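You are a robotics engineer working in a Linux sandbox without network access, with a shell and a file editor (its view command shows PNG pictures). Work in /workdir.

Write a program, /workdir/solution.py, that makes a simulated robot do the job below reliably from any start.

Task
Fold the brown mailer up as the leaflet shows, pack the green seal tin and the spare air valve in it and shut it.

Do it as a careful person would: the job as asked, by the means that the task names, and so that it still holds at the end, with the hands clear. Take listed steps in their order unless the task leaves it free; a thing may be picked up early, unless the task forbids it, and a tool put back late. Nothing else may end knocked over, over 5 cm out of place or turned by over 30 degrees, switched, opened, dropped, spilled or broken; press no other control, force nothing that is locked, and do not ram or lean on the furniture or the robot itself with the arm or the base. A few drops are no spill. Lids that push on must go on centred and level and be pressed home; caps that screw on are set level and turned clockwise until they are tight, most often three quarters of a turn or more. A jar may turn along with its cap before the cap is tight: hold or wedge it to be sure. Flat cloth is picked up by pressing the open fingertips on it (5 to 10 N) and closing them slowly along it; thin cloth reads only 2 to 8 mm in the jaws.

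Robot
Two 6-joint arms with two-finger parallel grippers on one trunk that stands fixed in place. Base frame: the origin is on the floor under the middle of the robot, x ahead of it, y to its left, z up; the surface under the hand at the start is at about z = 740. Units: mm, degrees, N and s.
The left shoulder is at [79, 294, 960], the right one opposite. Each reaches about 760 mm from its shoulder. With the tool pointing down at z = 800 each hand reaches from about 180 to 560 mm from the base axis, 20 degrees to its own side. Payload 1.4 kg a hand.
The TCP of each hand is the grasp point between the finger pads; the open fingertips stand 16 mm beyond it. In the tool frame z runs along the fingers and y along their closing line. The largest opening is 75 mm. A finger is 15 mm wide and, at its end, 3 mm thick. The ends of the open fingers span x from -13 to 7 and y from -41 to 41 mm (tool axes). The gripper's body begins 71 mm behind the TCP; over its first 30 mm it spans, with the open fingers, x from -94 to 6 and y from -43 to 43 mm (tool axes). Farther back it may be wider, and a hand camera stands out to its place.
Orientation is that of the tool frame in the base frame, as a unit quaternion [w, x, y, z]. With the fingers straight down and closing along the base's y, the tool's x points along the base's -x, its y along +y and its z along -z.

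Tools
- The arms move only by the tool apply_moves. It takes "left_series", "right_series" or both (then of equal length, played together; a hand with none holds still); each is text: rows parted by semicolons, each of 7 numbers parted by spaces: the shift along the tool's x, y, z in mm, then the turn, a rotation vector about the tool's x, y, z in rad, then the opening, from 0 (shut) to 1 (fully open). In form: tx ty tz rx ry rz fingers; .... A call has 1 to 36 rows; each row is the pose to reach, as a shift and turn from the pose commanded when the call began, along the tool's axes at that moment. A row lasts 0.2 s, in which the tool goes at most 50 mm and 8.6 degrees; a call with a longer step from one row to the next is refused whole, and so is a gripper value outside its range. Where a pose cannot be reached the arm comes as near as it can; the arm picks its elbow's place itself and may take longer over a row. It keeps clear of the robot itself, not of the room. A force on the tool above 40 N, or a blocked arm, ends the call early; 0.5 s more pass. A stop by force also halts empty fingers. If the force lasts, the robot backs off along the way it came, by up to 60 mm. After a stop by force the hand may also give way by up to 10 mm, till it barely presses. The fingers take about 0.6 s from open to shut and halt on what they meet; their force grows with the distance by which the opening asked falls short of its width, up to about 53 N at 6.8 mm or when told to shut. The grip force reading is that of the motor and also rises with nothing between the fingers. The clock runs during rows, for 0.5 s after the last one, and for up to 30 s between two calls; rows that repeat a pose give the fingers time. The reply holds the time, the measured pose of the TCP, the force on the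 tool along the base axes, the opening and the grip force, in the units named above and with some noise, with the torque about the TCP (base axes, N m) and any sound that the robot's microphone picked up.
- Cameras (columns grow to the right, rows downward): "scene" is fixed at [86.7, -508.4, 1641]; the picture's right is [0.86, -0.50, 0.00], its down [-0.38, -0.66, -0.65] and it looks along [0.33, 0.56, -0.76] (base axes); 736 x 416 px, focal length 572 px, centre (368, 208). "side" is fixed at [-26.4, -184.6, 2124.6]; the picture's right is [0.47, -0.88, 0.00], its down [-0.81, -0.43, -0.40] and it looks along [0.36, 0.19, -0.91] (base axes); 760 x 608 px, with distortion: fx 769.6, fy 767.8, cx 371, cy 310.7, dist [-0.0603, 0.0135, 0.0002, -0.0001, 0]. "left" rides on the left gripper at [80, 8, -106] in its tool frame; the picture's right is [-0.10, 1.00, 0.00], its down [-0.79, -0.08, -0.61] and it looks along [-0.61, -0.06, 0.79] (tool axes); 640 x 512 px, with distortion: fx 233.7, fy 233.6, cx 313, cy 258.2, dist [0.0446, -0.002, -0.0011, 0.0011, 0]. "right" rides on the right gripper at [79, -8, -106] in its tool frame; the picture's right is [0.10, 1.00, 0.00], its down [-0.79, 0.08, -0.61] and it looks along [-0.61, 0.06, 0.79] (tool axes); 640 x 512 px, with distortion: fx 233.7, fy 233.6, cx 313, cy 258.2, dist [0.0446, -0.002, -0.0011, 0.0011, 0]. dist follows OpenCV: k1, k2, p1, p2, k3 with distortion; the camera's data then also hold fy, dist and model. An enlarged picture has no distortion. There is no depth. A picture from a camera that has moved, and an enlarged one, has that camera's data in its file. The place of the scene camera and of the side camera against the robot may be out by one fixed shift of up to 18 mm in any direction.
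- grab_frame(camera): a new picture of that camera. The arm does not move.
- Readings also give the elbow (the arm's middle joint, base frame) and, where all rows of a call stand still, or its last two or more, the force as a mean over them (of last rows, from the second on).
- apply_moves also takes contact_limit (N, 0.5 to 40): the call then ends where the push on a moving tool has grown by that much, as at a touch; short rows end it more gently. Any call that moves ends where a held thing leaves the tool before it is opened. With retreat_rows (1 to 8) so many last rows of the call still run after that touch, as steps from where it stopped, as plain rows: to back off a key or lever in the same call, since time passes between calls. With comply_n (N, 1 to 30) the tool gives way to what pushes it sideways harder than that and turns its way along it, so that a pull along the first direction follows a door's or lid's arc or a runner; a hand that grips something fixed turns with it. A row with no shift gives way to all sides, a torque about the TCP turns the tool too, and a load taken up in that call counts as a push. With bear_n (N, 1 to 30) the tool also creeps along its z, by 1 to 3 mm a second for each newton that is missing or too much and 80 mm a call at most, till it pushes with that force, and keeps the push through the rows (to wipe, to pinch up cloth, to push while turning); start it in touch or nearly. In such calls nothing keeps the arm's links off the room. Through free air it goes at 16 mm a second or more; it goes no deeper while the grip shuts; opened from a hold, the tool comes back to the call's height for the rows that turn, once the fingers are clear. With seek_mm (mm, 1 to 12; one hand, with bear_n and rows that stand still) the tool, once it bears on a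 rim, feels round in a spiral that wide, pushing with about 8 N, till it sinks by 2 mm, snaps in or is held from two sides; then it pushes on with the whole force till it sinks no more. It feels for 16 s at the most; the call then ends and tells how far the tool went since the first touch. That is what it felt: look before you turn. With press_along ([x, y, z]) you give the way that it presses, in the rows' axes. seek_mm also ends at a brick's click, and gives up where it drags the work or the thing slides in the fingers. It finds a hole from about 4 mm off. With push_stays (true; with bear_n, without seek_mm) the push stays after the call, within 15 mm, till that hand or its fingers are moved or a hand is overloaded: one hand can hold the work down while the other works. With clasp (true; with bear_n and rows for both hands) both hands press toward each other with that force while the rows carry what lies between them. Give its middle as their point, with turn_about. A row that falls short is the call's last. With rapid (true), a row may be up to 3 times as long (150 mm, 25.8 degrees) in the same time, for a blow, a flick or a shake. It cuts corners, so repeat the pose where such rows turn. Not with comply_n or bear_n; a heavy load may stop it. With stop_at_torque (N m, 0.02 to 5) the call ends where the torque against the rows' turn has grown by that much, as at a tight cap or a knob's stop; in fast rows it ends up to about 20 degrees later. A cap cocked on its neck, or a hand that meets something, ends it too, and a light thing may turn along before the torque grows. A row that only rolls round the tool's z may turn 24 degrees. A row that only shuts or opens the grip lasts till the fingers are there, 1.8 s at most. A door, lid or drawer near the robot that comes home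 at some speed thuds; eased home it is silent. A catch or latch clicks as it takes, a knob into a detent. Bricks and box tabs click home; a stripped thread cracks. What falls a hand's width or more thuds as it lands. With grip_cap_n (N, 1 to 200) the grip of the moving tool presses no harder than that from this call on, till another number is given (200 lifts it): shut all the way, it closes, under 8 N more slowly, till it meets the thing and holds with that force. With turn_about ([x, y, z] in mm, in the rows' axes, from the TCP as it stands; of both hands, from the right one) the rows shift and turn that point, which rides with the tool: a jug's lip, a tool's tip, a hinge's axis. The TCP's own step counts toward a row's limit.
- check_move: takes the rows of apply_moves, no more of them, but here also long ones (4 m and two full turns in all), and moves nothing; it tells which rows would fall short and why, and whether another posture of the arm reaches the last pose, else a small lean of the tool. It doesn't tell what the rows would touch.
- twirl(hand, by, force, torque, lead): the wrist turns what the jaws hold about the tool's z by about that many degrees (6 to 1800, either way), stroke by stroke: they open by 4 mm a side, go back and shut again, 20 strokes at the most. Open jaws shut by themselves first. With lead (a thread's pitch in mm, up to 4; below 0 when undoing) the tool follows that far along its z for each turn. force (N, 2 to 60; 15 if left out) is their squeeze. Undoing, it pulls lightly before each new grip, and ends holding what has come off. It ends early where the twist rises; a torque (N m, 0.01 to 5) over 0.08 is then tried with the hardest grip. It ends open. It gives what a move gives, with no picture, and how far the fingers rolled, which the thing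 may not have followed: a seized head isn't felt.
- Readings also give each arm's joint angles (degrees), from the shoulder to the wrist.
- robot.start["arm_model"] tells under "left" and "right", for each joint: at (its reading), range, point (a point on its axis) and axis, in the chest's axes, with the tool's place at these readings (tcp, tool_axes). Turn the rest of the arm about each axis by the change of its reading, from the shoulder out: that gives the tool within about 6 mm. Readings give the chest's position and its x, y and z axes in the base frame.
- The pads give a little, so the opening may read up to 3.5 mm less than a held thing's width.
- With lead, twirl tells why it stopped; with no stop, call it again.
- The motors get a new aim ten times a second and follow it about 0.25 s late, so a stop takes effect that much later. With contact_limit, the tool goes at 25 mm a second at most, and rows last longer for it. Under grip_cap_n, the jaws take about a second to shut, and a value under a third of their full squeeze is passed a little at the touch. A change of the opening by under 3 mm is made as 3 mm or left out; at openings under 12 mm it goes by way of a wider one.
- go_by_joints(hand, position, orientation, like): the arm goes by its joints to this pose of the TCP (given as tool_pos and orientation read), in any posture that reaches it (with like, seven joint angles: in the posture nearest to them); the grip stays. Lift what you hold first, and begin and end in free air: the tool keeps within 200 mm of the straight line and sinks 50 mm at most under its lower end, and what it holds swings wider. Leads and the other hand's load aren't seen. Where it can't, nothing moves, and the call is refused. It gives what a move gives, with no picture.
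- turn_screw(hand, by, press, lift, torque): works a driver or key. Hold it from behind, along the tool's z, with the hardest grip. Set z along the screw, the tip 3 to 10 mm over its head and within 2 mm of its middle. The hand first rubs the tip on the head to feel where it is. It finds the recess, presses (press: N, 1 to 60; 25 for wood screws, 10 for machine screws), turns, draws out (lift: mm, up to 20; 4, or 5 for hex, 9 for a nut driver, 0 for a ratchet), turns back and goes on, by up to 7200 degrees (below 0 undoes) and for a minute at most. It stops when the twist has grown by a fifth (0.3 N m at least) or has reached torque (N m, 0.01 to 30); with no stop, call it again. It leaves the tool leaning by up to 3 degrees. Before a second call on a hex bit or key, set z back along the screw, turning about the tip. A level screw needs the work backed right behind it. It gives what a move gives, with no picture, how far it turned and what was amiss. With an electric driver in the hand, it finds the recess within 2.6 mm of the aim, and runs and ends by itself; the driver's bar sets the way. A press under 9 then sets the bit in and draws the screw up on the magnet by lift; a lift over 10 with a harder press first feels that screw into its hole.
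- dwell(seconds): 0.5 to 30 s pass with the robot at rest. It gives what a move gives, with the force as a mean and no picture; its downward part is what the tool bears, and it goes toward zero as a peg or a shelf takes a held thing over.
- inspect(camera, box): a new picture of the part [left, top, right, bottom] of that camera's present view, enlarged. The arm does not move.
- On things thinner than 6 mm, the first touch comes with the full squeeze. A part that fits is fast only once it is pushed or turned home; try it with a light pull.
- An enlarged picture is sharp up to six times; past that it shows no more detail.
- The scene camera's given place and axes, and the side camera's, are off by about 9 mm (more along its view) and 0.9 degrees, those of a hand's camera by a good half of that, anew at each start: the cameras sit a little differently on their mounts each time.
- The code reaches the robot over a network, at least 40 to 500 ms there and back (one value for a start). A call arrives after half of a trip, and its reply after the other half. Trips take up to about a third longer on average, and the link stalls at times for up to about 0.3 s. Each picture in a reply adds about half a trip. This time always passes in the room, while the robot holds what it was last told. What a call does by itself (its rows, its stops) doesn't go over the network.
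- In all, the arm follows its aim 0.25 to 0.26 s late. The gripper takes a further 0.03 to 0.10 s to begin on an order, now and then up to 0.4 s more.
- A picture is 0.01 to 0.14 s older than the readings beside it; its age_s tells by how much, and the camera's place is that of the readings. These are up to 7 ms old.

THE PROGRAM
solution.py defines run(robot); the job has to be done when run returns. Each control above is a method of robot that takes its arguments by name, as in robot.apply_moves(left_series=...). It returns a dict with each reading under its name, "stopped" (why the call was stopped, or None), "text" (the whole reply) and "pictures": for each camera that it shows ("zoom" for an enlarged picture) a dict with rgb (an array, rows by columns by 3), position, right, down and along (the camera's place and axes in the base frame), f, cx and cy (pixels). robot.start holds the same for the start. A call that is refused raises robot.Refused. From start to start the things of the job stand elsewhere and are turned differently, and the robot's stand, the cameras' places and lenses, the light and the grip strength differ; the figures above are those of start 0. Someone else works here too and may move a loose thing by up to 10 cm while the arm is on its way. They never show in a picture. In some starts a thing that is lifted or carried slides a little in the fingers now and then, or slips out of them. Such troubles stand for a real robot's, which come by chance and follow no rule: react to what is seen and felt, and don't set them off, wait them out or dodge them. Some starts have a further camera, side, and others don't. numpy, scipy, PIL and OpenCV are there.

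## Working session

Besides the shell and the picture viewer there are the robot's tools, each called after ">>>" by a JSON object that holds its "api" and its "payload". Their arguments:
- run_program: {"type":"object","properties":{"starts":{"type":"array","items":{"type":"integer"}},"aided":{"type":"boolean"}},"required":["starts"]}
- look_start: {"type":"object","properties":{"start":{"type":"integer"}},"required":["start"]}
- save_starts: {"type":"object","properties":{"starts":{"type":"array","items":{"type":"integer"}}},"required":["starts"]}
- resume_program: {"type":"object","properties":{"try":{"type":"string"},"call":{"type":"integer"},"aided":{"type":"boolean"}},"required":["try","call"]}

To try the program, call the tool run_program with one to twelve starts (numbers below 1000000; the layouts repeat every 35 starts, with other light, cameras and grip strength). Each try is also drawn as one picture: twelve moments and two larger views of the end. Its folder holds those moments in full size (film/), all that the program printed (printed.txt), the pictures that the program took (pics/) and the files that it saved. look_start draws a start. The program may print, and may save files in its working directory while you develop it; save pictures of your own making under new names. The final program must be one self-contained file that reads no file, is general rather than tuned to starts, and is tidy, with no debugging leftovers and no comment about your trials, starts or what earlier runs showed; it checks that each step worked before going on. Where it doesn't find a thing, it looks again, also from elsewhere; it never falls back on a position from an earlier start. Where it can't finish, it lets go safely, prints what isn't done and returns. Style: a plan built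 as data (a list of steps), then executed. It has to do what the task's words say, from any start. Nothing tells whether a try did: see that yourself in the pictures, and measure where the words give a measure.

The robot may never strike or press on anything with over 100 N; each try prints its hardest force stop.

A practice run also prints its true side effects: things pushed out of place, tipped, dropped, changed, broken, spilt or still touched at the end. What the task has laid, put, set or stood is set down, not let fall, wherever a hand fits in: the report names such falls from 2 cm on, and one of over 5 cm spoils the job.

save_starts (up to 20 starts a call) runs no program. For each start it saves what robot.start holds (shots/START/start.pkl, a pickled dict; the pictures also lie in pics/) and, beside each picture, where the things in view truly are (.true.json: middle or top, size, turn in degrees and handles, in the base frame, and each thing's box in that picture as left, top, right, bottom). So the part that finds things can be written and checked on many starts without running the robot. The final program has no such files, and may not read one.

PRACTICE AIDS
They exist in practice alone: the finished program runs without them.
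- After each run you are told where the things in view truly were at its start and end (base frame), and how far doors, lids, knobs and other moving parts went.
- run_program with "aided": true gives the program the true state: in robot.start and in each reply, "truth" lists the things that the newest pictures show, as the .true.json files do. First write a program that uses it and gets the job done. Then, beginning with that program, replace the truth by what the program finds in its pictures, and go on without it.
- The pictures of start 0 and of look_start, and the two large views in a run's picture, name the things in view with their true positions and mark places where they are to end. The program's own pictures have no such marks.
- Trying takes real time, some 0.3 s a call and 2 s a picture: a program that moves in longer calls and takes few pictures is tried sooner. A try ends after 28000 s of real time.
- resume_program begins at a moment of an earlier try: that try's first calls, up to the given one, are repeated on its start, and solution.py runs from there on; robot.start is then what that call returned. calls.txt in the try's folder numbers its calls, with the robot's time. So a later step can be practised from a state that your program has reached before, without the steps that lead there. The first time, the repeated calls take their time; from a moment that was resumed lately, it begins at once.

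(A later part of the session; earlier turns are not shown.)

```bash
cd /workdir; sed -n 1,380p lib/h_job.py
```

```text
# ---------------------------------------------------------------- the steps
# Each starts with free hands or with the hold that the step before has left, and raises Failed if its check fails.

CARRIER = {TIN: LEFT, VALVE: RIGHT}
GRIP_WIDTH = {TIN: (47, 56), VALVE: (19, 36)}
FULL_GRIP = 200
# Rows of the flap's angle, the fingers' outward lean, their opening and, if given, their push.
SIDE_RAISING = (30, 52, 0), (50, 52, 10), (70, 50, 25), (88, 48, 40)
SIDE_ROLLING = (20, 46, 40, 33), (45, 42, 42, 33), (70, 40, 44, 31), (95, 42, 48, 28)
SIDE_SETTING = (115, 34, 45, 28), (135, 22, 36, 29, 2), (160, 8, 22, 31, 1)


class Job:
    def __init__(self, robot):
        self.body = Body(robot)
        self.eyes = Eyes(self.body)
        self.move = self.body.move
        self.mailer = self.holder = self.room = None
        self.stations, self.seen, self.locked = {}, {}, []
        self.floor = 0.0

    # ---- looking

    def watch(self, *hands):
        """Brings these hands to where they overlook the mailer."""
        away = {hand: pose for hand in hands for pose in [lookout(hand, self.mailer)]
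                if np.linalg.norm(pose.tip - self.body.pose(hand).tip) > 30 or self.body.gap(hand) < 70}
        if away:
            self.move(away, step=40, swing=True)

    def locate(self, *loose):
        """Corrects the mailer's place and creases from both hands' pictures."""
        self.follow()
        fitted = fit_mailer([self.eyes.look(hand) for hand in HANDS], self.mailer, loose)
        require(fitted.misfit < 0.12, "the mailer does not look as it should")
        self.mailer.place, self.mailer.angles = fitted.place, fitted.angles
        if self.holder:
            self.attach(self.holder[0])

    def find_blank(self):
        """Finds the flat blank wherever it lies, first from the lookouts, then with the scene camera too."""
        self.watch(*HANDS)
        views = [self.eyes.look(hand) for hand in HANDS]
        for more in ([], ["scene"]):
            maps = [view.from_above(BOARD, 1.0 * view.card - view.table)[0] for view in views + [*map(self.eyes.grab, more)]]
            blank, share = match_blank(sum(maps), np.arange(0, 360, 4))
            if share > 0.9:
                self.mailer.place = blank.place
                return self.locate()
        raise Failed("the blank is not in view")

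    def survey(self):
        """Finds table and blank, and calibrates both arms and their cameras on the blank."""
        body, eyes = self.body, self.eyes
        eyes.sightings = []
        for hand in HANDS:
            body.arms[hand].calibration = np.zeros(len(CALIBRATION_SPREAD))
            body.jump(hand, pointing(vec(320, -220 * SIDE[hand], TABLE + 200), 180, 5))
        self.move({hand: body.aimed(hand).moved(gap=75) for hand in HANDS}, hold=2)
        views = [eyes.look(hand) for hand in HANDS] + [eyes.grab("scene")]
        edge = find_table(views)
        evidence = sum(view.from_above(BOARD, 1.0 * view.card - view.table)[0] for view in views)
        self.mailer, share = match_blank(evidence, np.arange(0, 360, 4))
        require(share > 0.6, "the blank is not in view")
        self.watch(*HANDS)
        for hand in HANDS:
            mounted = False
            for pose in calibration_tour(hand, *self.mailer.place[:2]):
                self.move({hand: pose}, step=40, swing=True, hold=1)
                view = eyes.look(hand)
                mounted = mounted or eyes.find_mount(hand, view)
                eyes.sight_blank(hand, view, self.mailer)
            self.watch(hand)
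        for hand in HANDS:
            view = eyes.look(hand)
            eyes.sight_blank(hand, view, self.mailer)
            misses = [miss for miss, sighting in zip(eyes.miss, eyes.sightings) if sighting[0] == hand]
            require(sum(miss < 3 for miss in misses) >= max(6, len(misses) - 1), "the pictures of the blank disagree")
            views.append(view)
        for name in CARRIER:
            found = [each for each in (find_thing(view, name) for view in views) if each]
            self.seen[name] = min(found, key=lambda each: each[0])[1] if found else None
        self.plan_stations(edge)

    def plan_stations(self, edge):
        for y, height in ((240, 170), (330, 210)):
            self.move({LEFT: pointing(vec(365, y, TABLE + height), 180, 28, 75)}, step=40, swing=True)
            leaflet = find_leaflet(self.eyes.look(LEFT), edge)
            if leaflet:
                self.room = Room(self.body.arms, edge, *leaflet)
                self.stations = {name: self.room.station(name) for name in STATIONS}
                return
        raise Failed("the leaflet is not in view")

    # ---- holding the mailer

    def attach(self, hand):
        pose = self.body.pose(hand)
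        self.holder = hand, self.mailer.local(pose.tip), self.mailer.axes.T @ pose.R

    def follow(self):
        """Takes the mailer's place from the hand that holds it."""
        if self.holder:
            (hand, tip, axes), m = self.holder, self.mailer
            pose = self.body.pose(hand)
            m.place[2] = wrap(heading(pose.R[:, 1]) - heading(axes[:, 1]))
            m.place[:2] = (pose.tip - m.axes @ tip)[:2]

    def stands_at(self, station):
        off = self.mailer.place - self.stations[station]
        return np.linalg.norm(off[:2]) < 20 and abs(wrap(off[2])) < 5

    def carry(self, station, lift=20):
        """Sets the held mailer down where the next step can reach it, and leans on it a little."""
        self.follow()
        (hand, tip, axes), start = self.holder, self.mailer.place
        way = self.stations[station] - start
        way[2] = wrap(way[2])

        def at(part, height, press=0):
            m = Mailer(start + part * way)
            return Pose(m.point(tip) + height * UP, m.axes @ axes, push=(0, 0, -press))

        parts = 0, 0.25, 0.5, 0.75, 1
        self.watch(OTHER[hand])
        self.move({hand: [at(part, lift) for part in parts] + [at(1, 7), at(1, 0, 9)],
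                   OTHER[hand]: [lookout(OTHER[hand], Mailer(start + part * way)) for part in parts]}, step=20)
        require(self.body.gap(hand) > 1, "the mailer has slipped")
        self.locate()

    def bring(self, station):
        """Moves the box by its front wall, unless it stands well where it is."""
        self.watch(*HANDS)
        self.locate()
        if not self.stands_at(station) and self.room.spare(station, self.mailer.place).min() < 25:
            self.hold_front(RIGHT)
            self.carry(station, 10)
            self.release_front(88)
            self.watch(RIGHT)
            self.locate()

    def present(self, hand):
        """Has the other hand hold the box where this one can work on its own side."""
        if self.holder and not self.stands_at(hand):
            self.carry(hand)
        (self.hold_side if OTHER[hand] in self.locked else self.hold_front)(OTHER[hand])
        if not self.stands_at(hand):
            self.carry(hand)

    def hold_front(self, hand):
        if self.holder and self.holder[0] == hand:
            return
        self.release_front()
        m = self.mailer
        self.watch(*HANDS)
        self.locate("front", "back")
        angle = min(m.angles["front"], 90)
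        self.move({hand: front_grip(m, hand, angle, 50, up=100)}, step=35, swing=True)
        self.move({hand: front_grip(m, hand, angle, 50)}, step=15)
        self.body.settle(hand)
        self.move({hand: front_grip(m, hand, angle, 0)}, hold=2, grip_cap_n=FULL_GRIP)
        require(1 < self.body.gap(hand) < 5, "the front wall is not in the jaws")
        self.move({hand: front_grip(m, hand, 90, press=9)}, step=10)
        m.angles["front"] = 90
        self.attach(hand)
        self.locate()

    def release_front(self, angle=80):
        if self.holder:
            self.follow()
            (hand, _, _), m, self.holder = self.holder, self.mailer, None
            lean = about(m.axes[:, 0], 90 - angle)
            pose = self.body.pose(hand).turned(m.point(FRONT_CREASE), lean)
            m.angles["front"] = angle
            self.move({hand: pose}, step=10)
            self.move({hand: pose.moved(gap=36)}, hold=1)
            self.move({hand: [pose.moved(lean @ UP * 40), pose.moved(lean @ m.axes @ (30 * SIDE[hand], -25, 80))]}, step=25)

    def hold_side(self, hand, near=False):
        """Takes hold of a locked side wall."""
        if self.holder and self.holder[0] == hand:
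            return
        m = self.mailer
        if not near:
            self.watch(*HANDS)
            self.locate()
            self.move({hand: side_grip(m, hand, 100, 30, y=-56)}, step=30, swing=True)
        self.move({hand: side_grip(m, hand, 36, 30)}, step=12, grip_cap_n=FULL_GRIP)
        self.body.settle(hand)
        self.move({hand: side_grip(m, hand, 36)}, hold=3, grip_cap_n=25)
        require(5 < self.body.gap(hand) < 14, "the side wall is not in the jaws")
        self.move({hand: side_grip(m, hand, 36, press=6)}, step=5)
        self.attach(hand)

    def release_side(self, hand):
        self.follow()
        self.holder, pose = None, self.body.pose(hand)
        self.move({hand: [pose, pose.moved(gap=30)]}, step=10, hold=2, grip_cap_n=FULL_GRIP)
        self.move({hand: pose.moved(self.mailer.axes @ (0, -42, 75))}, step=20)

    def let_go(self):
        """Opens both hands and draws them back along their fingers."""
        hands, self.holder = sorted(HANDS, key=lambda hand: self.body.arms[hand].push[2], reverse=True), None
        for hand in hands:
            self.body.resync(hand)
            pose = self.body.pose(hand)
            if pose.tip[2] < TABLE + 230:
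                self.move({hand: pose.moved(gap=min(75, self.body.gap(hand) + 20))}, hold=2, grip_cap_n=FULL_GRIP)
                self.move({hand: pose.moved(25 * UP - 55 * pose.R[:, 2])}, step=15)

    # ---- the loose things

    def find(self, name):
        """Looks for a thing from above: where it was last seen, then all over its side of the table."""
        hand = CARRIER[name]
        spots = [(self.room.edge + x, -SIDE[hand] * y) for y in (330, 480, 150) for x in (130, 300)]
        for spot in ([] if self.seen[name] is None else [self.seen[name]]) + spots:
            for _ in range(3):
                toward = heading(self.body.arms[hand].shoulder[:2] - spot)
                poses = [pointing(vec(*spot, TABLE + 110) + level(toward) * (2 * lean - 30), toward, lean, 75)
                         for lean in (5, 10, 0, 15, -5, -10, *range(20, 75, 5))]
                pose = max(poses, key=lambda each: min(self.room.clearance(hand, each), 30))
                self.move({hand: pose}, step=40, swing=True)
                found = find_thing(self.eyes.look(hand), name)
                if not found:
                    break
                close, spot = np.linalg.norm(found[1] - spot) < 50, found[1]
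                if close:
                    self.seen[name] = spot
                    return found[1:]
        raise Failed(f"the {name} is not in view")

    def best_grasp(self, name, centre, yaw, leans):
        """The camera's heading and the lean with which the thing can be taken; None if it is out of reach."""
        def spare(grasp):
            return min(self.room.clearance(CARRIER[name], pointing(vec(*centre, TABLE + height), *grasp)) for height in (9, 70))

        cameras = np.arange(90, 271, 15) if name == TIN else (yaw, yaw + 180)
        grasp = max(((camera, lean) for camera in cameras for lean in leans),
                    key=lambda each: min(spare(each), 35) - abs(each[1] - PACKING_LEAN) / 10 - 2 * cos(each[0]))
        return grasp if spare(grasp) > 12 else None

    def pull_nearer(self, name, centre):
        hand = CARRIER[name]
        way = self.body.arms[hand].shoulder[:2] - centre
        require(np.linalg.norm(way) > 450, f"the {name} is out of reach")
        toward, goal = heading(way), centre + 150 * unit(self.parking(name) - centre)

        def at(place, height, press=0):
            return pointing(vec(*place, TABLE + height), toward, 48, 0, (0, 0, -press))

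        self.move({hand: at(centre, 60)}, step=30, swing=True)
        self.body.settle(hand)
        self.move({hand: [at(centre, 24), at(centre, 22, 5), at(goal, 22, 5), at(goal, 24), at(goal, 90)]}, step=10)
        self.seen[name] = goal

    def pick(self, name, leans):
        """Takes a thing off the table; gives the lean of the grasp."""
        hand = CARRIER[name]
        for _ in range(5):
            centre, yaw = self.find(name)
            grasp = self.best_grasp(name, centre, yaw, leans)
            if grasp is None:
                self.pull_nearer(name, centre)
                continue

            def at(height, gap=None):
                return pointing(vec(*centre, TABLE + height) + 6 * level(grasp[0]), *grasp, gap)

            self.move({hand: at(60, 75)}, step=30, swing=True, grip_cap_n=FULL_GRIP)
            self.body.settle(hand)
            found = find_thing(self.eyes.look(hand), name)
            if found and np.linalg.norm(found[1] - centre) < 15 and (name == TIN or abs(sin(found[2] - yaw)) < 0.25):
                centre = found[1]
                self.move({hand: at(28)}, step=15)
                self.body.settle(hand)
                self.move({hand: at(8)}, step=8)
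                self.move({hand: at(8, 0)}, hold=3, grip_cap_n=25)
                self.require_held(name)
                self.move({hand: at(40)}, step=15)
                return grasp[1]
        raise Failed(f"the {name} can't be taken")

    def require_held(self, name):
        low, high = GRIP_WIDTH[name]
        require(low < self.body.gap(CARRIER[name]) < high, f"the {name} is not in the jaws")

    def set_down(self, name, pose):
        """Lowers the held thing from a little above this pose till it stands, and opens."""
        hand = CARRIER[name]
        self.require_held(name)
        self.move({hand: [pose.moved(3 * UP), pose.moved(push=(0, 0, -1.5))]}, step=8, hold=1)
        self.move({hand: pose.moved(gap=self.body.gap(hand) + 9)}, hold=2, grip_cap_n=FULL_GRIP)

    def lane(self):
        """The limits to the right and left of what the mailer and the low hands sweep over."""
        y = {name: place[1] for name, place in self.stations.items()}
        return (min(y[LEFT] - 270, y[RIGHT] - 380, y["blank"] - 340, self.pivot()[1] - BLANK_RADIUS - 50),
                max(y[RIGHT] + 270, y[LEFT] + 370))

    def in_the_way(self, place):
        """Whether the mailer would meet a thing here while it is slid, turned and folded."""
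        m, (right, left) = self.mailer, self.lane()
        rim, way = m.outline()[0][:, :2], (self.pivot() - m.point(BLANK_MIDDLE))[:2]
        return right < place[1] < left or min(np.linalg.norm(rim + part * way - place, axis=1).min() for part in np.linspace(0, 1, 8)) < 50

    def parking(self, name, lean=PACKING_LEAN):
        """A free place beside the lane from which the thing can be packed."""
        hand = CARRIER[name]
        spots = [vec(max(self.room.edge + 70, x), self.lane()[hand == LEFT] - SIDE[hand] * y) for y in range(25, 200, 25) for x in (390, 355, 320)]

        def merit(spot):
            spare = min(self.room.clearance(hand, pointing(vec(*spot, TABLE + height), 180, each))
                        for height in (8, 60) for each in (lean, PACKING_LEAN))
            return min(spare, 35) - 100 * self.in_the_way(spot + (0, 15 * SIDE[hand]))

        return max(spots, key=merit)

    def clear(self, name):
        """Puts a thing aside, unless it lies out of the way and within reach."""
        hand = CARRIER[name]
        centre, yaw = self.find(name)
        if self.in_the_way(centre) or self.best_grasp(name, centre, yaw, [PACKING_LEAN]) is None:
            lean = self.pick(name, range(-14, 50, 10))
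            spot = self.parking(name, lean)
            pose = pointing(vec(*spot, TABLE + 8) + 6 * level(180), 180, lean)
            self.move({hand: pose.moved(32 * UP)}, step=20)
            self.set_down(name, pose)
            self.move({hand: pose.moved(70 * UP)}, step=20)
            self.seen[name] = spot
            require(not self.in_the_way(self.find(name)[0]), f"the {name} is still in the way")
        self.watch(hand)

    def pack(self, name, x):
        hand, m = CARRIER[name], self.mailer
        self.bring("wings")
        self.pick(name, [PACKING_LEAN])

        def at(y, height):
            return packer(m, hand, x, y, height)

        aside = 130 * unit((self.body.pose(hand).tip - at(-30, 0).tip) * (1, 1, 0))
        self.move({hand: [at(-30, 40).moved(1.15 * aside), at(-30, 90).moved(aside), at(-30, 92)]}, step=20)
        self.require_held(name)
        self.locate()
        self.move({hand: at(-12, 88)}, step=10)
        self.body.settle(hand)
        self.set_down(name, at(-11, 11))
        self.move({hand: [at(-12, 50), at(-45, 120)]}, step=15)

    # ---- folding

    def pivot(self):
        """Where the blank's middle can lie while it turns clear of the leaflet."""
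        middle = Mailer(self.stations["blank"]).point(BLANK_MIDDLE)
        while self.room.leaflet_gap(middle[None])[0] < BLANK_RADIUS + 15:
            middle[1] -= 10
        return middle

    def slider(self, hand, start, end):
        """The most upright fingers that reach both ends of a stroke; None if none do."""
        toward = heading(self.body.arms[hand].shoulder - (start + end) / 2)
        for lean in (0, 4, 8, 12, 16):
            axes = frame(-level(toward) * sin(lean) - UP * cos(lean), level(180 + 10 * SIDE[hand]))
            if all(self.room.clearance(hand, Pose(point + height * UP, axes)) > 10 for point in (start, end) for height in (0, 30)):
                return axes

    def stroke_blank(self, shift, angle):
        """Presses both fingertips on the blank and slides it; where only one reaches, that one draws it along."""
        middle, parts = self.mailer.point(BLANK_MIDDLE), np.linspace(0, 1, 9)
        tracks = {hand: [middle + part * shift + 95 * level((part - 0.5) * angle - 90 * SIDE[hand]) for part in parts] for hand in HANDS}
        axes = {hand: self.slider(hand, track[0], track[-1]) for hand, track in tracks.items()}
        if any(each is None for each in axes.values()):
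            track = [middle + 80 * unit(shift) + part * shift for part in parts]
            hand = LEFT if track[4][1] > 0 else RIGHT
            tracks, axes = {hand: track}, {hand: self.slider(hand, track[0], track[-1])}
            require(axes[hand] is not None, "the blank is out of reach")

        def at(hand, point, height, push=(0, 0, 0)):
            return Pose(point + height * UP, axes[hand], 0, push=push)
```

```bash
cd /workdir; sed -n 380,720p lib/h_job.py
```

```text
            return Pose(point + height * UP, axes[hand], 0, push=push)

        self.move({hand: at(hand, track[0], 30) for hand, track in tracks.items()}, step=35, swing=True)
        self.move({hand: [at(hand, track[0], 12), at(hand, track[0], 4, -8 * UP)]
                   + [at(hand, b, 4, 6 * unit(b - a) - 8 * UP) for a, b in zip(track, track[1:])] + [at(hand, track[-1], 4, -4 * UP)]
                   for hand, track in tracks.items()}, step=7)
        self.move({hand: at(hand, track[-1], 35) for hand, track in tracks.items()}, step=15)

    def turn_blank(self):
        """Slides and turns the blank till it lies before the robot with its lid to the right."""
        m, goal, share = self.mailer, Mailer(self.stations["blank"]), 0.55
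        self.find_blank()
        for _ in range(14):
            rest = wrap(goal.place[2] - m.place[2])
            shift = (self.pivot() if abs(rest) > 25 else goal.point(BLANK_MIDDLE)) - m.point(BLANK_MIDDLE)
            if np.linalg.norm(shift) < 20 and abs(rest) < 6:
                return
            if shift[1] < -60:
                shift[0] = min(shift[0], 0)
            distance, yaw = np.linalg.norm(shift), m.place[2]
            angle = np.clip(rest / share, -66, 66) if distance < 60 else 0
            self.stroke_blank(shift * min(1.2, 130 / distance), angle)
            self.find_blank()
            if abs(angle) > 15:
                share = np.clip(wrap(m.place[2] - yaw) / angle, 0.25, 0.9)
        raise Failed("the blank does not follow the fingers")

    def raise_back(self):
        """Pins the back wall and turns the rest of the blank up about its crease."""
        m, body = self.mailer, self.body
        m.tipped = True
        self.watch(*HANDS)
        self.locate("back")
        self.move({LEFT: lifter(m, -119, 60 + 165 * sin(m.angles["back"])), RIGHT: back_pin(m, 50)}, step=40, swing=True)
        self.move({RIGHT: [back_pin(m, 14), back_pin(m, 3, 4)]}, step=6)
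        self.move({RIGHT: back_pin(m, 3, 16)}, step=3)
        for pitch in (-3, 2, -7) * 4:
            self.locate("back")
            if m.angles["back"] < 2.5:
                self.pry_front_edge(pitch)
            elif self.scoop_front_edge():
                break
        else:
            raise Failed("the blank's front edge does not come up")

        def sweep(angle, force=3):
            return lifter_on_arc(m, angle, np.interp(angle, (90, 135), (85, 66)),
                                 np.interp(angle, (60, 90, 135), (52, 35, 12)), along=force, lean=15)

        self.move({LEFT: [lifter_on_arc(m, 45, 105, 55, along=2, lean=15), lifter_on_arc(m, 65, 88, 52, along=2, lean=15)]}, step=12)
        self.move({LEFT: [sweep(angle) for angle in np.linspace(90, 133, 4)]}, step=15)
        body.wait(3)
        self.move({LEFT: [sweep(angle, 0) for angle in np.linspace(130, 70, 4)] + [lifter(m, -100, 120, 20)]}, step=20)
        self.move({LEFT: lifter(m, -180, 150, 10), RIGHT: [back_pin(m, 25), back_pin(m, 130, y=150, lean=25)]}, step=25)
        m.angles["back"] = 78
        self.watch(*HANDS)
        self.locate("back")
        require(m.angles["back"] > 55, "the base does not stay up")

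    def pry_front_edge(self, pitch):
        """Lifts the front edge by the fingertip's friction, so that it stays a little off the table."""
        m = self.mailer
        self.move({LEFT: [lifter(m, -121, 10, pitch), lifter(m, -121, -2, pitch, press=2)]}, step=6)
        floor = m.local(self.body.pose(LEFT).tip)[2]
        self.move({LEFT: [lifter(m, -113, floor - 2, pitch, 3, 4), lifter(m, -113, floor - 3, pitch, 8, 6)]}, step=3)
        self.move({LEFT: lifter_on_arc(m, 2, pitch=pitch, radial=8, floor=floor)}, step=3)
        self.move({LEFT: [lifter_on_arc(m, angle, pitch=pitch + more, radial=force, floor=floor)
                          for angle, more, force in ((10, 6, 8), (20, 17, 7.5), (32, 29, 7))]}, step=6)
        self.move({LEFT: [lifter_on_arc(m, 16, pitch=10, radial=4, floor=floor), lifter_on_arc(m, 12, 182, floor=floor)]}, step=12)
        self.floor = floor

    def scoop_front_edge(self):
        m, floor = self.mailer, self.floor
        self.move({LEFT: [lifter(m, -121, 8), lifter(m, -119, floor + 1.5)]}, step=8)
        self.move({LEFT: [lifter(m, -110, floor + 1.5, 0, 4), lifter_on_arc(m, 6, 163, 10, 4, floor=floor),
                          lifter_on_arc(m, 14, 156, 30, 3, floor=floor)]}, step=5)
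        self.move({LEFT: lifter_on_arc(m, 28, 135, 48, along=2, lean=10, floor=floor)}, step=12)
        m.angles["back"] = 25
        self.locate("back")
        if m.angles["back"] < 18:
            self.move({LEFT: lifter_on_arc(m, 20, 190, 10)}, step=15)
        return m.angles["back"] >= 18

    def raise_front(self):
        """Takes the front wall, brings the base down under it and creases it."""
        m, hand = self.mailer, RIGHT
        self.watch(*HANDS)
        self.locate("back")

        def grip(angle, tipped=0, **more):
            return front_grip(m, hand, angle, tipped=tipped, **more)

        tipped = m.angles["back"]
        self.move({hand: grip(tipped, tipped, gap=50, up=100)}, step=25, swing=True)
        self.move({hand: grip(tipped, tipped, gap=50)}, step=20)
        self.body.settle(hand)
        self.move({hand: grip(tipped, tipped, gap=0)}, hold=3, grip_cap_n=FULL_GRIP)
        require(1 < self.body.gap(hand) < 5, "the front wall is not in the jaws")
        self.move({hand: [grip(angle, angle, press=3) for angle in np.linspace(tipped, 152, 7)[1:]]}, step=15)
        self.body.wait(8)
        self.move({hand: [grip(angle, angle, press=1) for angle in (135, 120, 105, 90)] + [grip(90, angle) for angle in range(75, -1, -15)]}, step=15)
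        m.tipped = False
        self.move({hand: [grip(angle, press=4) for angle in (100, 112, 124, 138)]}, step=10)
        self.body.wait(8)
        self.move({hand: [grip(angle, press=2) for angle in (120, 100)] + [grip(90, press=6)]}, step=15)
        m.angles.update(front=90, back=60)
        self.locate("back")
        self.attach(hand)
        self.carry(LEFT, 30)

    def fold_ears(self, hand):
        m = self.mailer
        self.present(hand)

        def front(angle, radius=37, height=36, force=0):
            return ear_pusher(m, hand, -1, angle, np.interp(angle, (0, 90), (12, 0)), 0, radius, height, force)

        def back_from_behind(angle):
            forward = np.interp(angle, (0, 60), (10, 25))
            return ear_pusher(m, hand, 1, angle, forward, -95, 22 + 6 * sin(angle), 22 + 10 * sin(angle), 3.5)

        def back(angle, radius=31, force=0):
            return ear_pusher(m, hand, 1, angle, np.interp(angle, (20, 90), (38, 21)), 9, radius, 28, force)

        self.move({hand: front(-25, height=90)}, step=35, swing=True)
        self.move({hand: [front(-25)] + [front(angle, force=2) for angle in range(0, 141, 20)]}, step=12)
        self.body.wait(4)
        self.move({hand: [front(120), front(90), front(55), front(55, 70, 70)]}, step=20)
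        m.angles[hand + " front ear"] = 80
        self.follow()
        self.move({hand: [leaning(m, hand, (x, y, 22), 48, 10, -90) for x, y in ((185, 20), (170, 92), (112, 92))]}, step=20)
        self.move({hand: [back_from_behind(angle) for angle in range(0, 91, 18)]}, step=12)
        self.follow()
        self.move({hand: [leaning(m, hand, (165, 15, 40), 48, 30, -95), leaning(m, hand, (150, 48, 30), 48, 38, 5)]
                   + [back(angle, force=2.5) for angle in range(25, 146, 20)]}, step=12)
        self.body.wait(3)
        self.move({hand: [back(120, 37), back(90, 37), leaning(m, hand, (150, 10, 60), 48, 25, 10)]}, step=20)
        m.angles.update({hand + " back ear": 80, "back": 72})
        self.watch(hand)
        self.locate("back", hand + " front ear", hand + " back ear")
        require(min(m.angles[hand + " front ear"], m.angles[hand + " back ear"]) > 55, "an ear stands out")

    def crease_side(self, hand):
        """Lifts the box to get under a side flap, and creases the flap so that it stays half up.

        The front wall leans out meanwhile, or the flap would jam under its ear."""
        m, other = self.mailer, OTHER[hand]
        self.present(hand)
        held = self.body.aimed(other)

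        def holding(front, height=0, press=0):
            return held.turned(m.point(FRONT_CREASE), about(m.axes[:, 0], 90 - front)).moved(height * UP, push=(0, 0, -press))

        self.move({hand: straddle(m, hand, 250, 70, 52), other: holding(100, 36)}, step=30, swing=True)
        self.move({hand: straddle(m, hand, 240, 12, 52)}, step=15)
        self.body.settle(hand)
        self.move({hand: straddle(m, hand, 200, 12, 52)}, step=10)
        self.move({hand: side_raiser(m, hand, 11, 52, 0, 1), other: holding(80, 10)}, step=7)
        self.move({hand: side_raiser(m, hand, 15, 52, 0, 1), other: holding(78, press=5)}, step=3)
        self.move({hand: [side_raiser(m, hand, *row) for row in SIDE_RAISING]}, step=10)
        self.move({other: holding(90, press=7)}, step=5, hold=4)
        self.move({hand: [side_raiser(m, hand, 60, 52, 10, 0), side_raiser(m, hand, 35, 52, 0, 0), straddle(m, hand, 255, 70, 52)]}, step=15)
        self.move({hand: straddle(m, hand, 250, 160, 45, y=-35)}, step=30)
        m.angles.update({hand + " outer": 42, hand + " top": 1, hand + " inner": 1})
        self.watch(hand)
        self.locate(hand + " outer", "back")
        require(m.angles[hand + " outer"] > 25, "the side flap does not stay up")

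    def erect_back(self, hand):
        """Pushes the back wall upright again; the hands have leaned it back while they worked in the box."""
        m = self.mailer
        self.present(hand)
        start = m.angles["back"]
        self.move({hand: back_pusher(m, hand, start, 150, 25)}, step=35, swing=True)
        self.move({hand: back_pusher(m, hand, start, behind=25)}, step=18)
        self.move({hand: [back_pusher(m, hand, angle, force=1) for angle in np.linspace(start, 97, 5)]}, step=10)
        self.body.wait(3)
        self.move({hand: [back_pusher(m, hand, 76), back_pusher(m, hand, 76, 150)]}, step=15)
        m.angles["back"] = 80
        self.watch(hand)
        self.locate("back")
        require(m.angles["back"] > 77, "the back wall does not stay up")

    def roll_side(self, hand):
        """Pushes the outer wall upright and rolls the inner wall over the ears and down."""
        m = self.mailer
        start = m.angles[hand + " outer"] - 16
        self.move({hand: straddle(m, hand, 250, 160, 45, y=-35)}, step=35, swing=True)
        self.move({hand: [straddle(m, hand, 255, 65, 52), side_raiser(m, hand, start, 52, 0, 0)]}, step=18)
        self.move({hand: [side_raiser(m, hand, *row) for row in SIDE_RAISING if row[0] > start]}, step=10)
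        self.move({hand: [side_roller(m, hand, *row) for row in SIDE_ROLLING]}, step=7)
        m.angles.update({hand + " outer": 89, hand + " top": 70, hand + " inner": 30, hand + " front ear": 89, hand + " back ear": 89})
        self.locate()
        for row in SIDE_SETTING:
            self.move({hand: side_roller(m, hand, *row)}, step=4)

    def click_side(self, hand):
        """Squeezes the inner wall against the outer one and strokes it down till its tab clicks."""
        m, clicks = self.mailer, self.body.clicks

        def grip(height, gap=0, press=0):
            return side_grip(m, hand, height, gap, press, 30, -12)

        self.move({hand: grip(28, 22)}, step=4)
        for squeeze in (12, 18, 25):
            self.move({hand: grip(28)}, step=3, hold=3, grip_cap_n=FULL_GRIP)
            self.move({hand: grip(28)}, step=3, hold=3, grip_cap_n=squeeze)
            for height, press in ((26, 8), (24, 14)):
                if self.body.clicks == clicks:
                    self.move({hand: grip(height, press=press)}, step=2, hold=1)
            if self.body.clicks > clicks:
                self.move({hand: grip(30, 30)}, step=5, hold=2, grip_cap_n=FULL_GRIP)
                m.angles.update({hand + " outer": 90, hand + " top": 85, hand + " inner": 95, "front": 88, "back": 90})
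                self.locked.append(hand)
                return
            self.move({hand: grip(28, 20)}, step=3, hold=2, grip_cap_n=FULL_GRIP)
        self.move({hand: [side_roller(m, hand, *row[:4], 0) for row in SIDE_SETTING[::-1] + SIDE_ROLLING[3:]]
                   + [straddle(m, hand, 70, 90, 45, 70), straddle(m, hand, 130, 115, 48, 70)]}, step=7)
        m.angles.update({hand + " outer": 55, hand + " top": 45, hand + " inner": 65})
        raise Failed("the side wall's tab has not clicked")

    def lock_side(self, hand):
        other = OTHER[hand]
        self.present(hand)
        self.roll_side(hand)
        self.click_side(hand)
        if len(self.locked) == 1:
            held = self.holder
            self.hold_side(hand, near=True)
            held, self.holder = self.holder, held
            self.release_front(90)
            self.holder = held
            self.watch(other)
            self.locate()
        else:
            self.move({hand: self.body.aimed(hand).moved(self.mailer.axes @ (0, -42, 75))}, step=20)
            self.carry("wings")
            self.release_side(other)

    def hold_lid(self, hand):
        """Pinches lid and flap together at their crease, and leans on the box through them."""
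        m = self.mailer
        self.bring("wings")
        self.locate("lid")
        self.move({hand: lid_grip(m, hand, 0, 50, 100, 45, 36)}, step=30, swing=True)
        self.move({hand: lid_grip(m, hand, 0, -8, 55, 35, 36)}, step=15)
        self.body.settle(hand)
        self.move({hand: lid_grip(m, hand, 0, -8, 55, 35, 0)}, hold=3, grip_cap_n=FULL_GRIP)
        require(1 < self.body.gap(hand) < 5, "the lid is not in the jaws")
        self.move({hand: lid_grip(m, hand, 0, -8, 55, 35, press=7)}, step=5)
        self.attach(hand)

    def fold_wing(self, hand):
        m, other = self.mailer, OTHER[hand]
        self.hold_lid(other)
        self.move({hand: wing_pusher(m, hand, 0, 90, 20)}, step=30, swing=True)
        self.follow()
        self.move({hand: wing_pusher(m, hand, 0, behind=20)}, step=15)
        self.move({hand: [wing_pusher(m, hand, angle, force=3) for angle in range(0, 161, 20)]}, step=10)
        self.body.wait(5)
        self.move({hand: [wing_pusher(m, hand, angle) for angle in (130, 100, 70)] + [wing_pusher(m, hand, 50, 80)]}, step=15)
        self.follow()
        self.holder = None
        self.move({other: lid_grip(m, other, 0, -8, 55, 35)}, step=5)
        self.move({other: lid_grip(m, other, 0, -8, 55, 35, 30)}, hold=2)
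        self.move({other: [lid_grip(m, other, 0, 50, 100, 45), lid_grip(m, other, 0, 40, 170, 45)]}, step=25)
        m.angles[hand + " wing"] = 90
        self.watch(*HANDS)
        self.locate(hand + " wing")
        require(m.angles[hand + " wing"] > 84, "the wing springs back too far")

    def fold_flap(self, hand):
        m = self.mailer
        self.bring("flap")
        self.locate("lid", "flap")

        def grip(angle, gap=None, press=0, up=24, x=30):
            return lid_grip(m, hand, angle, up, x, 30, gap, press)

        start = max(m.angles["flap"], 0)
        self.move({hand: grip(start, 36, up=65, x=70)}, step=30, swing=True)
        self.move({hand: grip(start, 36)}, step=15)
        self.body.settle(hand)
        self.move({hand: grip(start, 0)}, hold=3, grip_cap_n=FULL_GRIP)
        require(1 < self.body.gap(hand) < 5, "the flap is not in the jaws")
        self.move({hand: [grip(angle, press=8) for angle in np.linspace(start, 80, 5)]}, step=10)
        self.body.wait(3)
        self.move({hand: [grip(65, press=4), grip(50, press=2)]}, step=10)
        self.move({hand: grip(50, 24)}, hold=2)
        self.move({hand: grip(50, up=80, x=62)}, step=20)
        m.angles["flap"] = 46
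        self.watch(hand)
        self.locate("lid", "flap")
        require(m.angles["flap"] > 30, "the flap springs back too far")

    def tuck_flap(self, hand):
        """Wedges lid and flap in the jaws, and swings them down till the flap is behind the front wall."""
        m, body = self.mailer, self.body
        self.watch(*HANDS)
        self.locate("lid", "flap")
        lid, flap = m.angles["lid"], m.angles["flap"]
        self.move({hand: roof_grip(m, hand, lid, flap, 44, above=25)}, step=25, swing=True)
        self.move({hand: roof_grip(m, hand, lid, flap, 44, above=4)}, step=10)
        body.settle(hand)
        self.move({hand: [roof_grip(m, hand, max(lid, row[0]), *row[1:], press=4)
                          for row in ((2, 68, 46), (4, 88, 48), (8, 105, 44), (14, 120))]}, step=6)
        self.move({hand: body.aimed(hand).moved(gap=body.gap(hand) - 4, push=(0, 0, -4))}, hold=2)
        m.angles.update(lid=26, flap=120)
        self.locate("lid", "flap")
        pose, hinge = body.pose(hand), m.point(LID_CREASE)
        self.move({hand: [pose.turned(hinge, about(m.axes[:, 0], angle - m.angles["lid"]), push=(0, 0, -3))
                          for angle in np.linspace(m.angles["lid"], 72, 7)[1:]]}, step=6)
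        self.move({hand: body.pose(hand).moved(gap=60)}, hold=2)
        self.move({hand: body.aimed(hand).moved(55 * UP)}, step=15)
        m.angles.update(lid=72, flap=102)
        self.watch(hand)
        self.locate("lid", "flap")
        require(m.angles["lid"] > 60 and m.angles["flap"] > 90, "the flap is not behind the front wall")

    def press_lid(self, hand):
        m = self.mailer
        self.watch(*HANDS)
        self.locate("lid")

        def at(height, press=0):
            return m.tool(hand, (0, -25, height), (-0.4, 0.2, -1), (1, -1, 0), 0, (0, 0, -press))

        self.move({hand: at(125)}, step=25, swing=True)
        self.move({hand: [at(68, 2), at(64, 5)]}, step=6, hold=2)
        self.move({hand: at(130)}, step=15)
        m.angles.update(lid=90, flap=89)
        self.watch(hand)
        self.body.wait(3)
        self.locate("lid")
        require(m.angles["lid"] > 86, "the lid does not stay shut")
```

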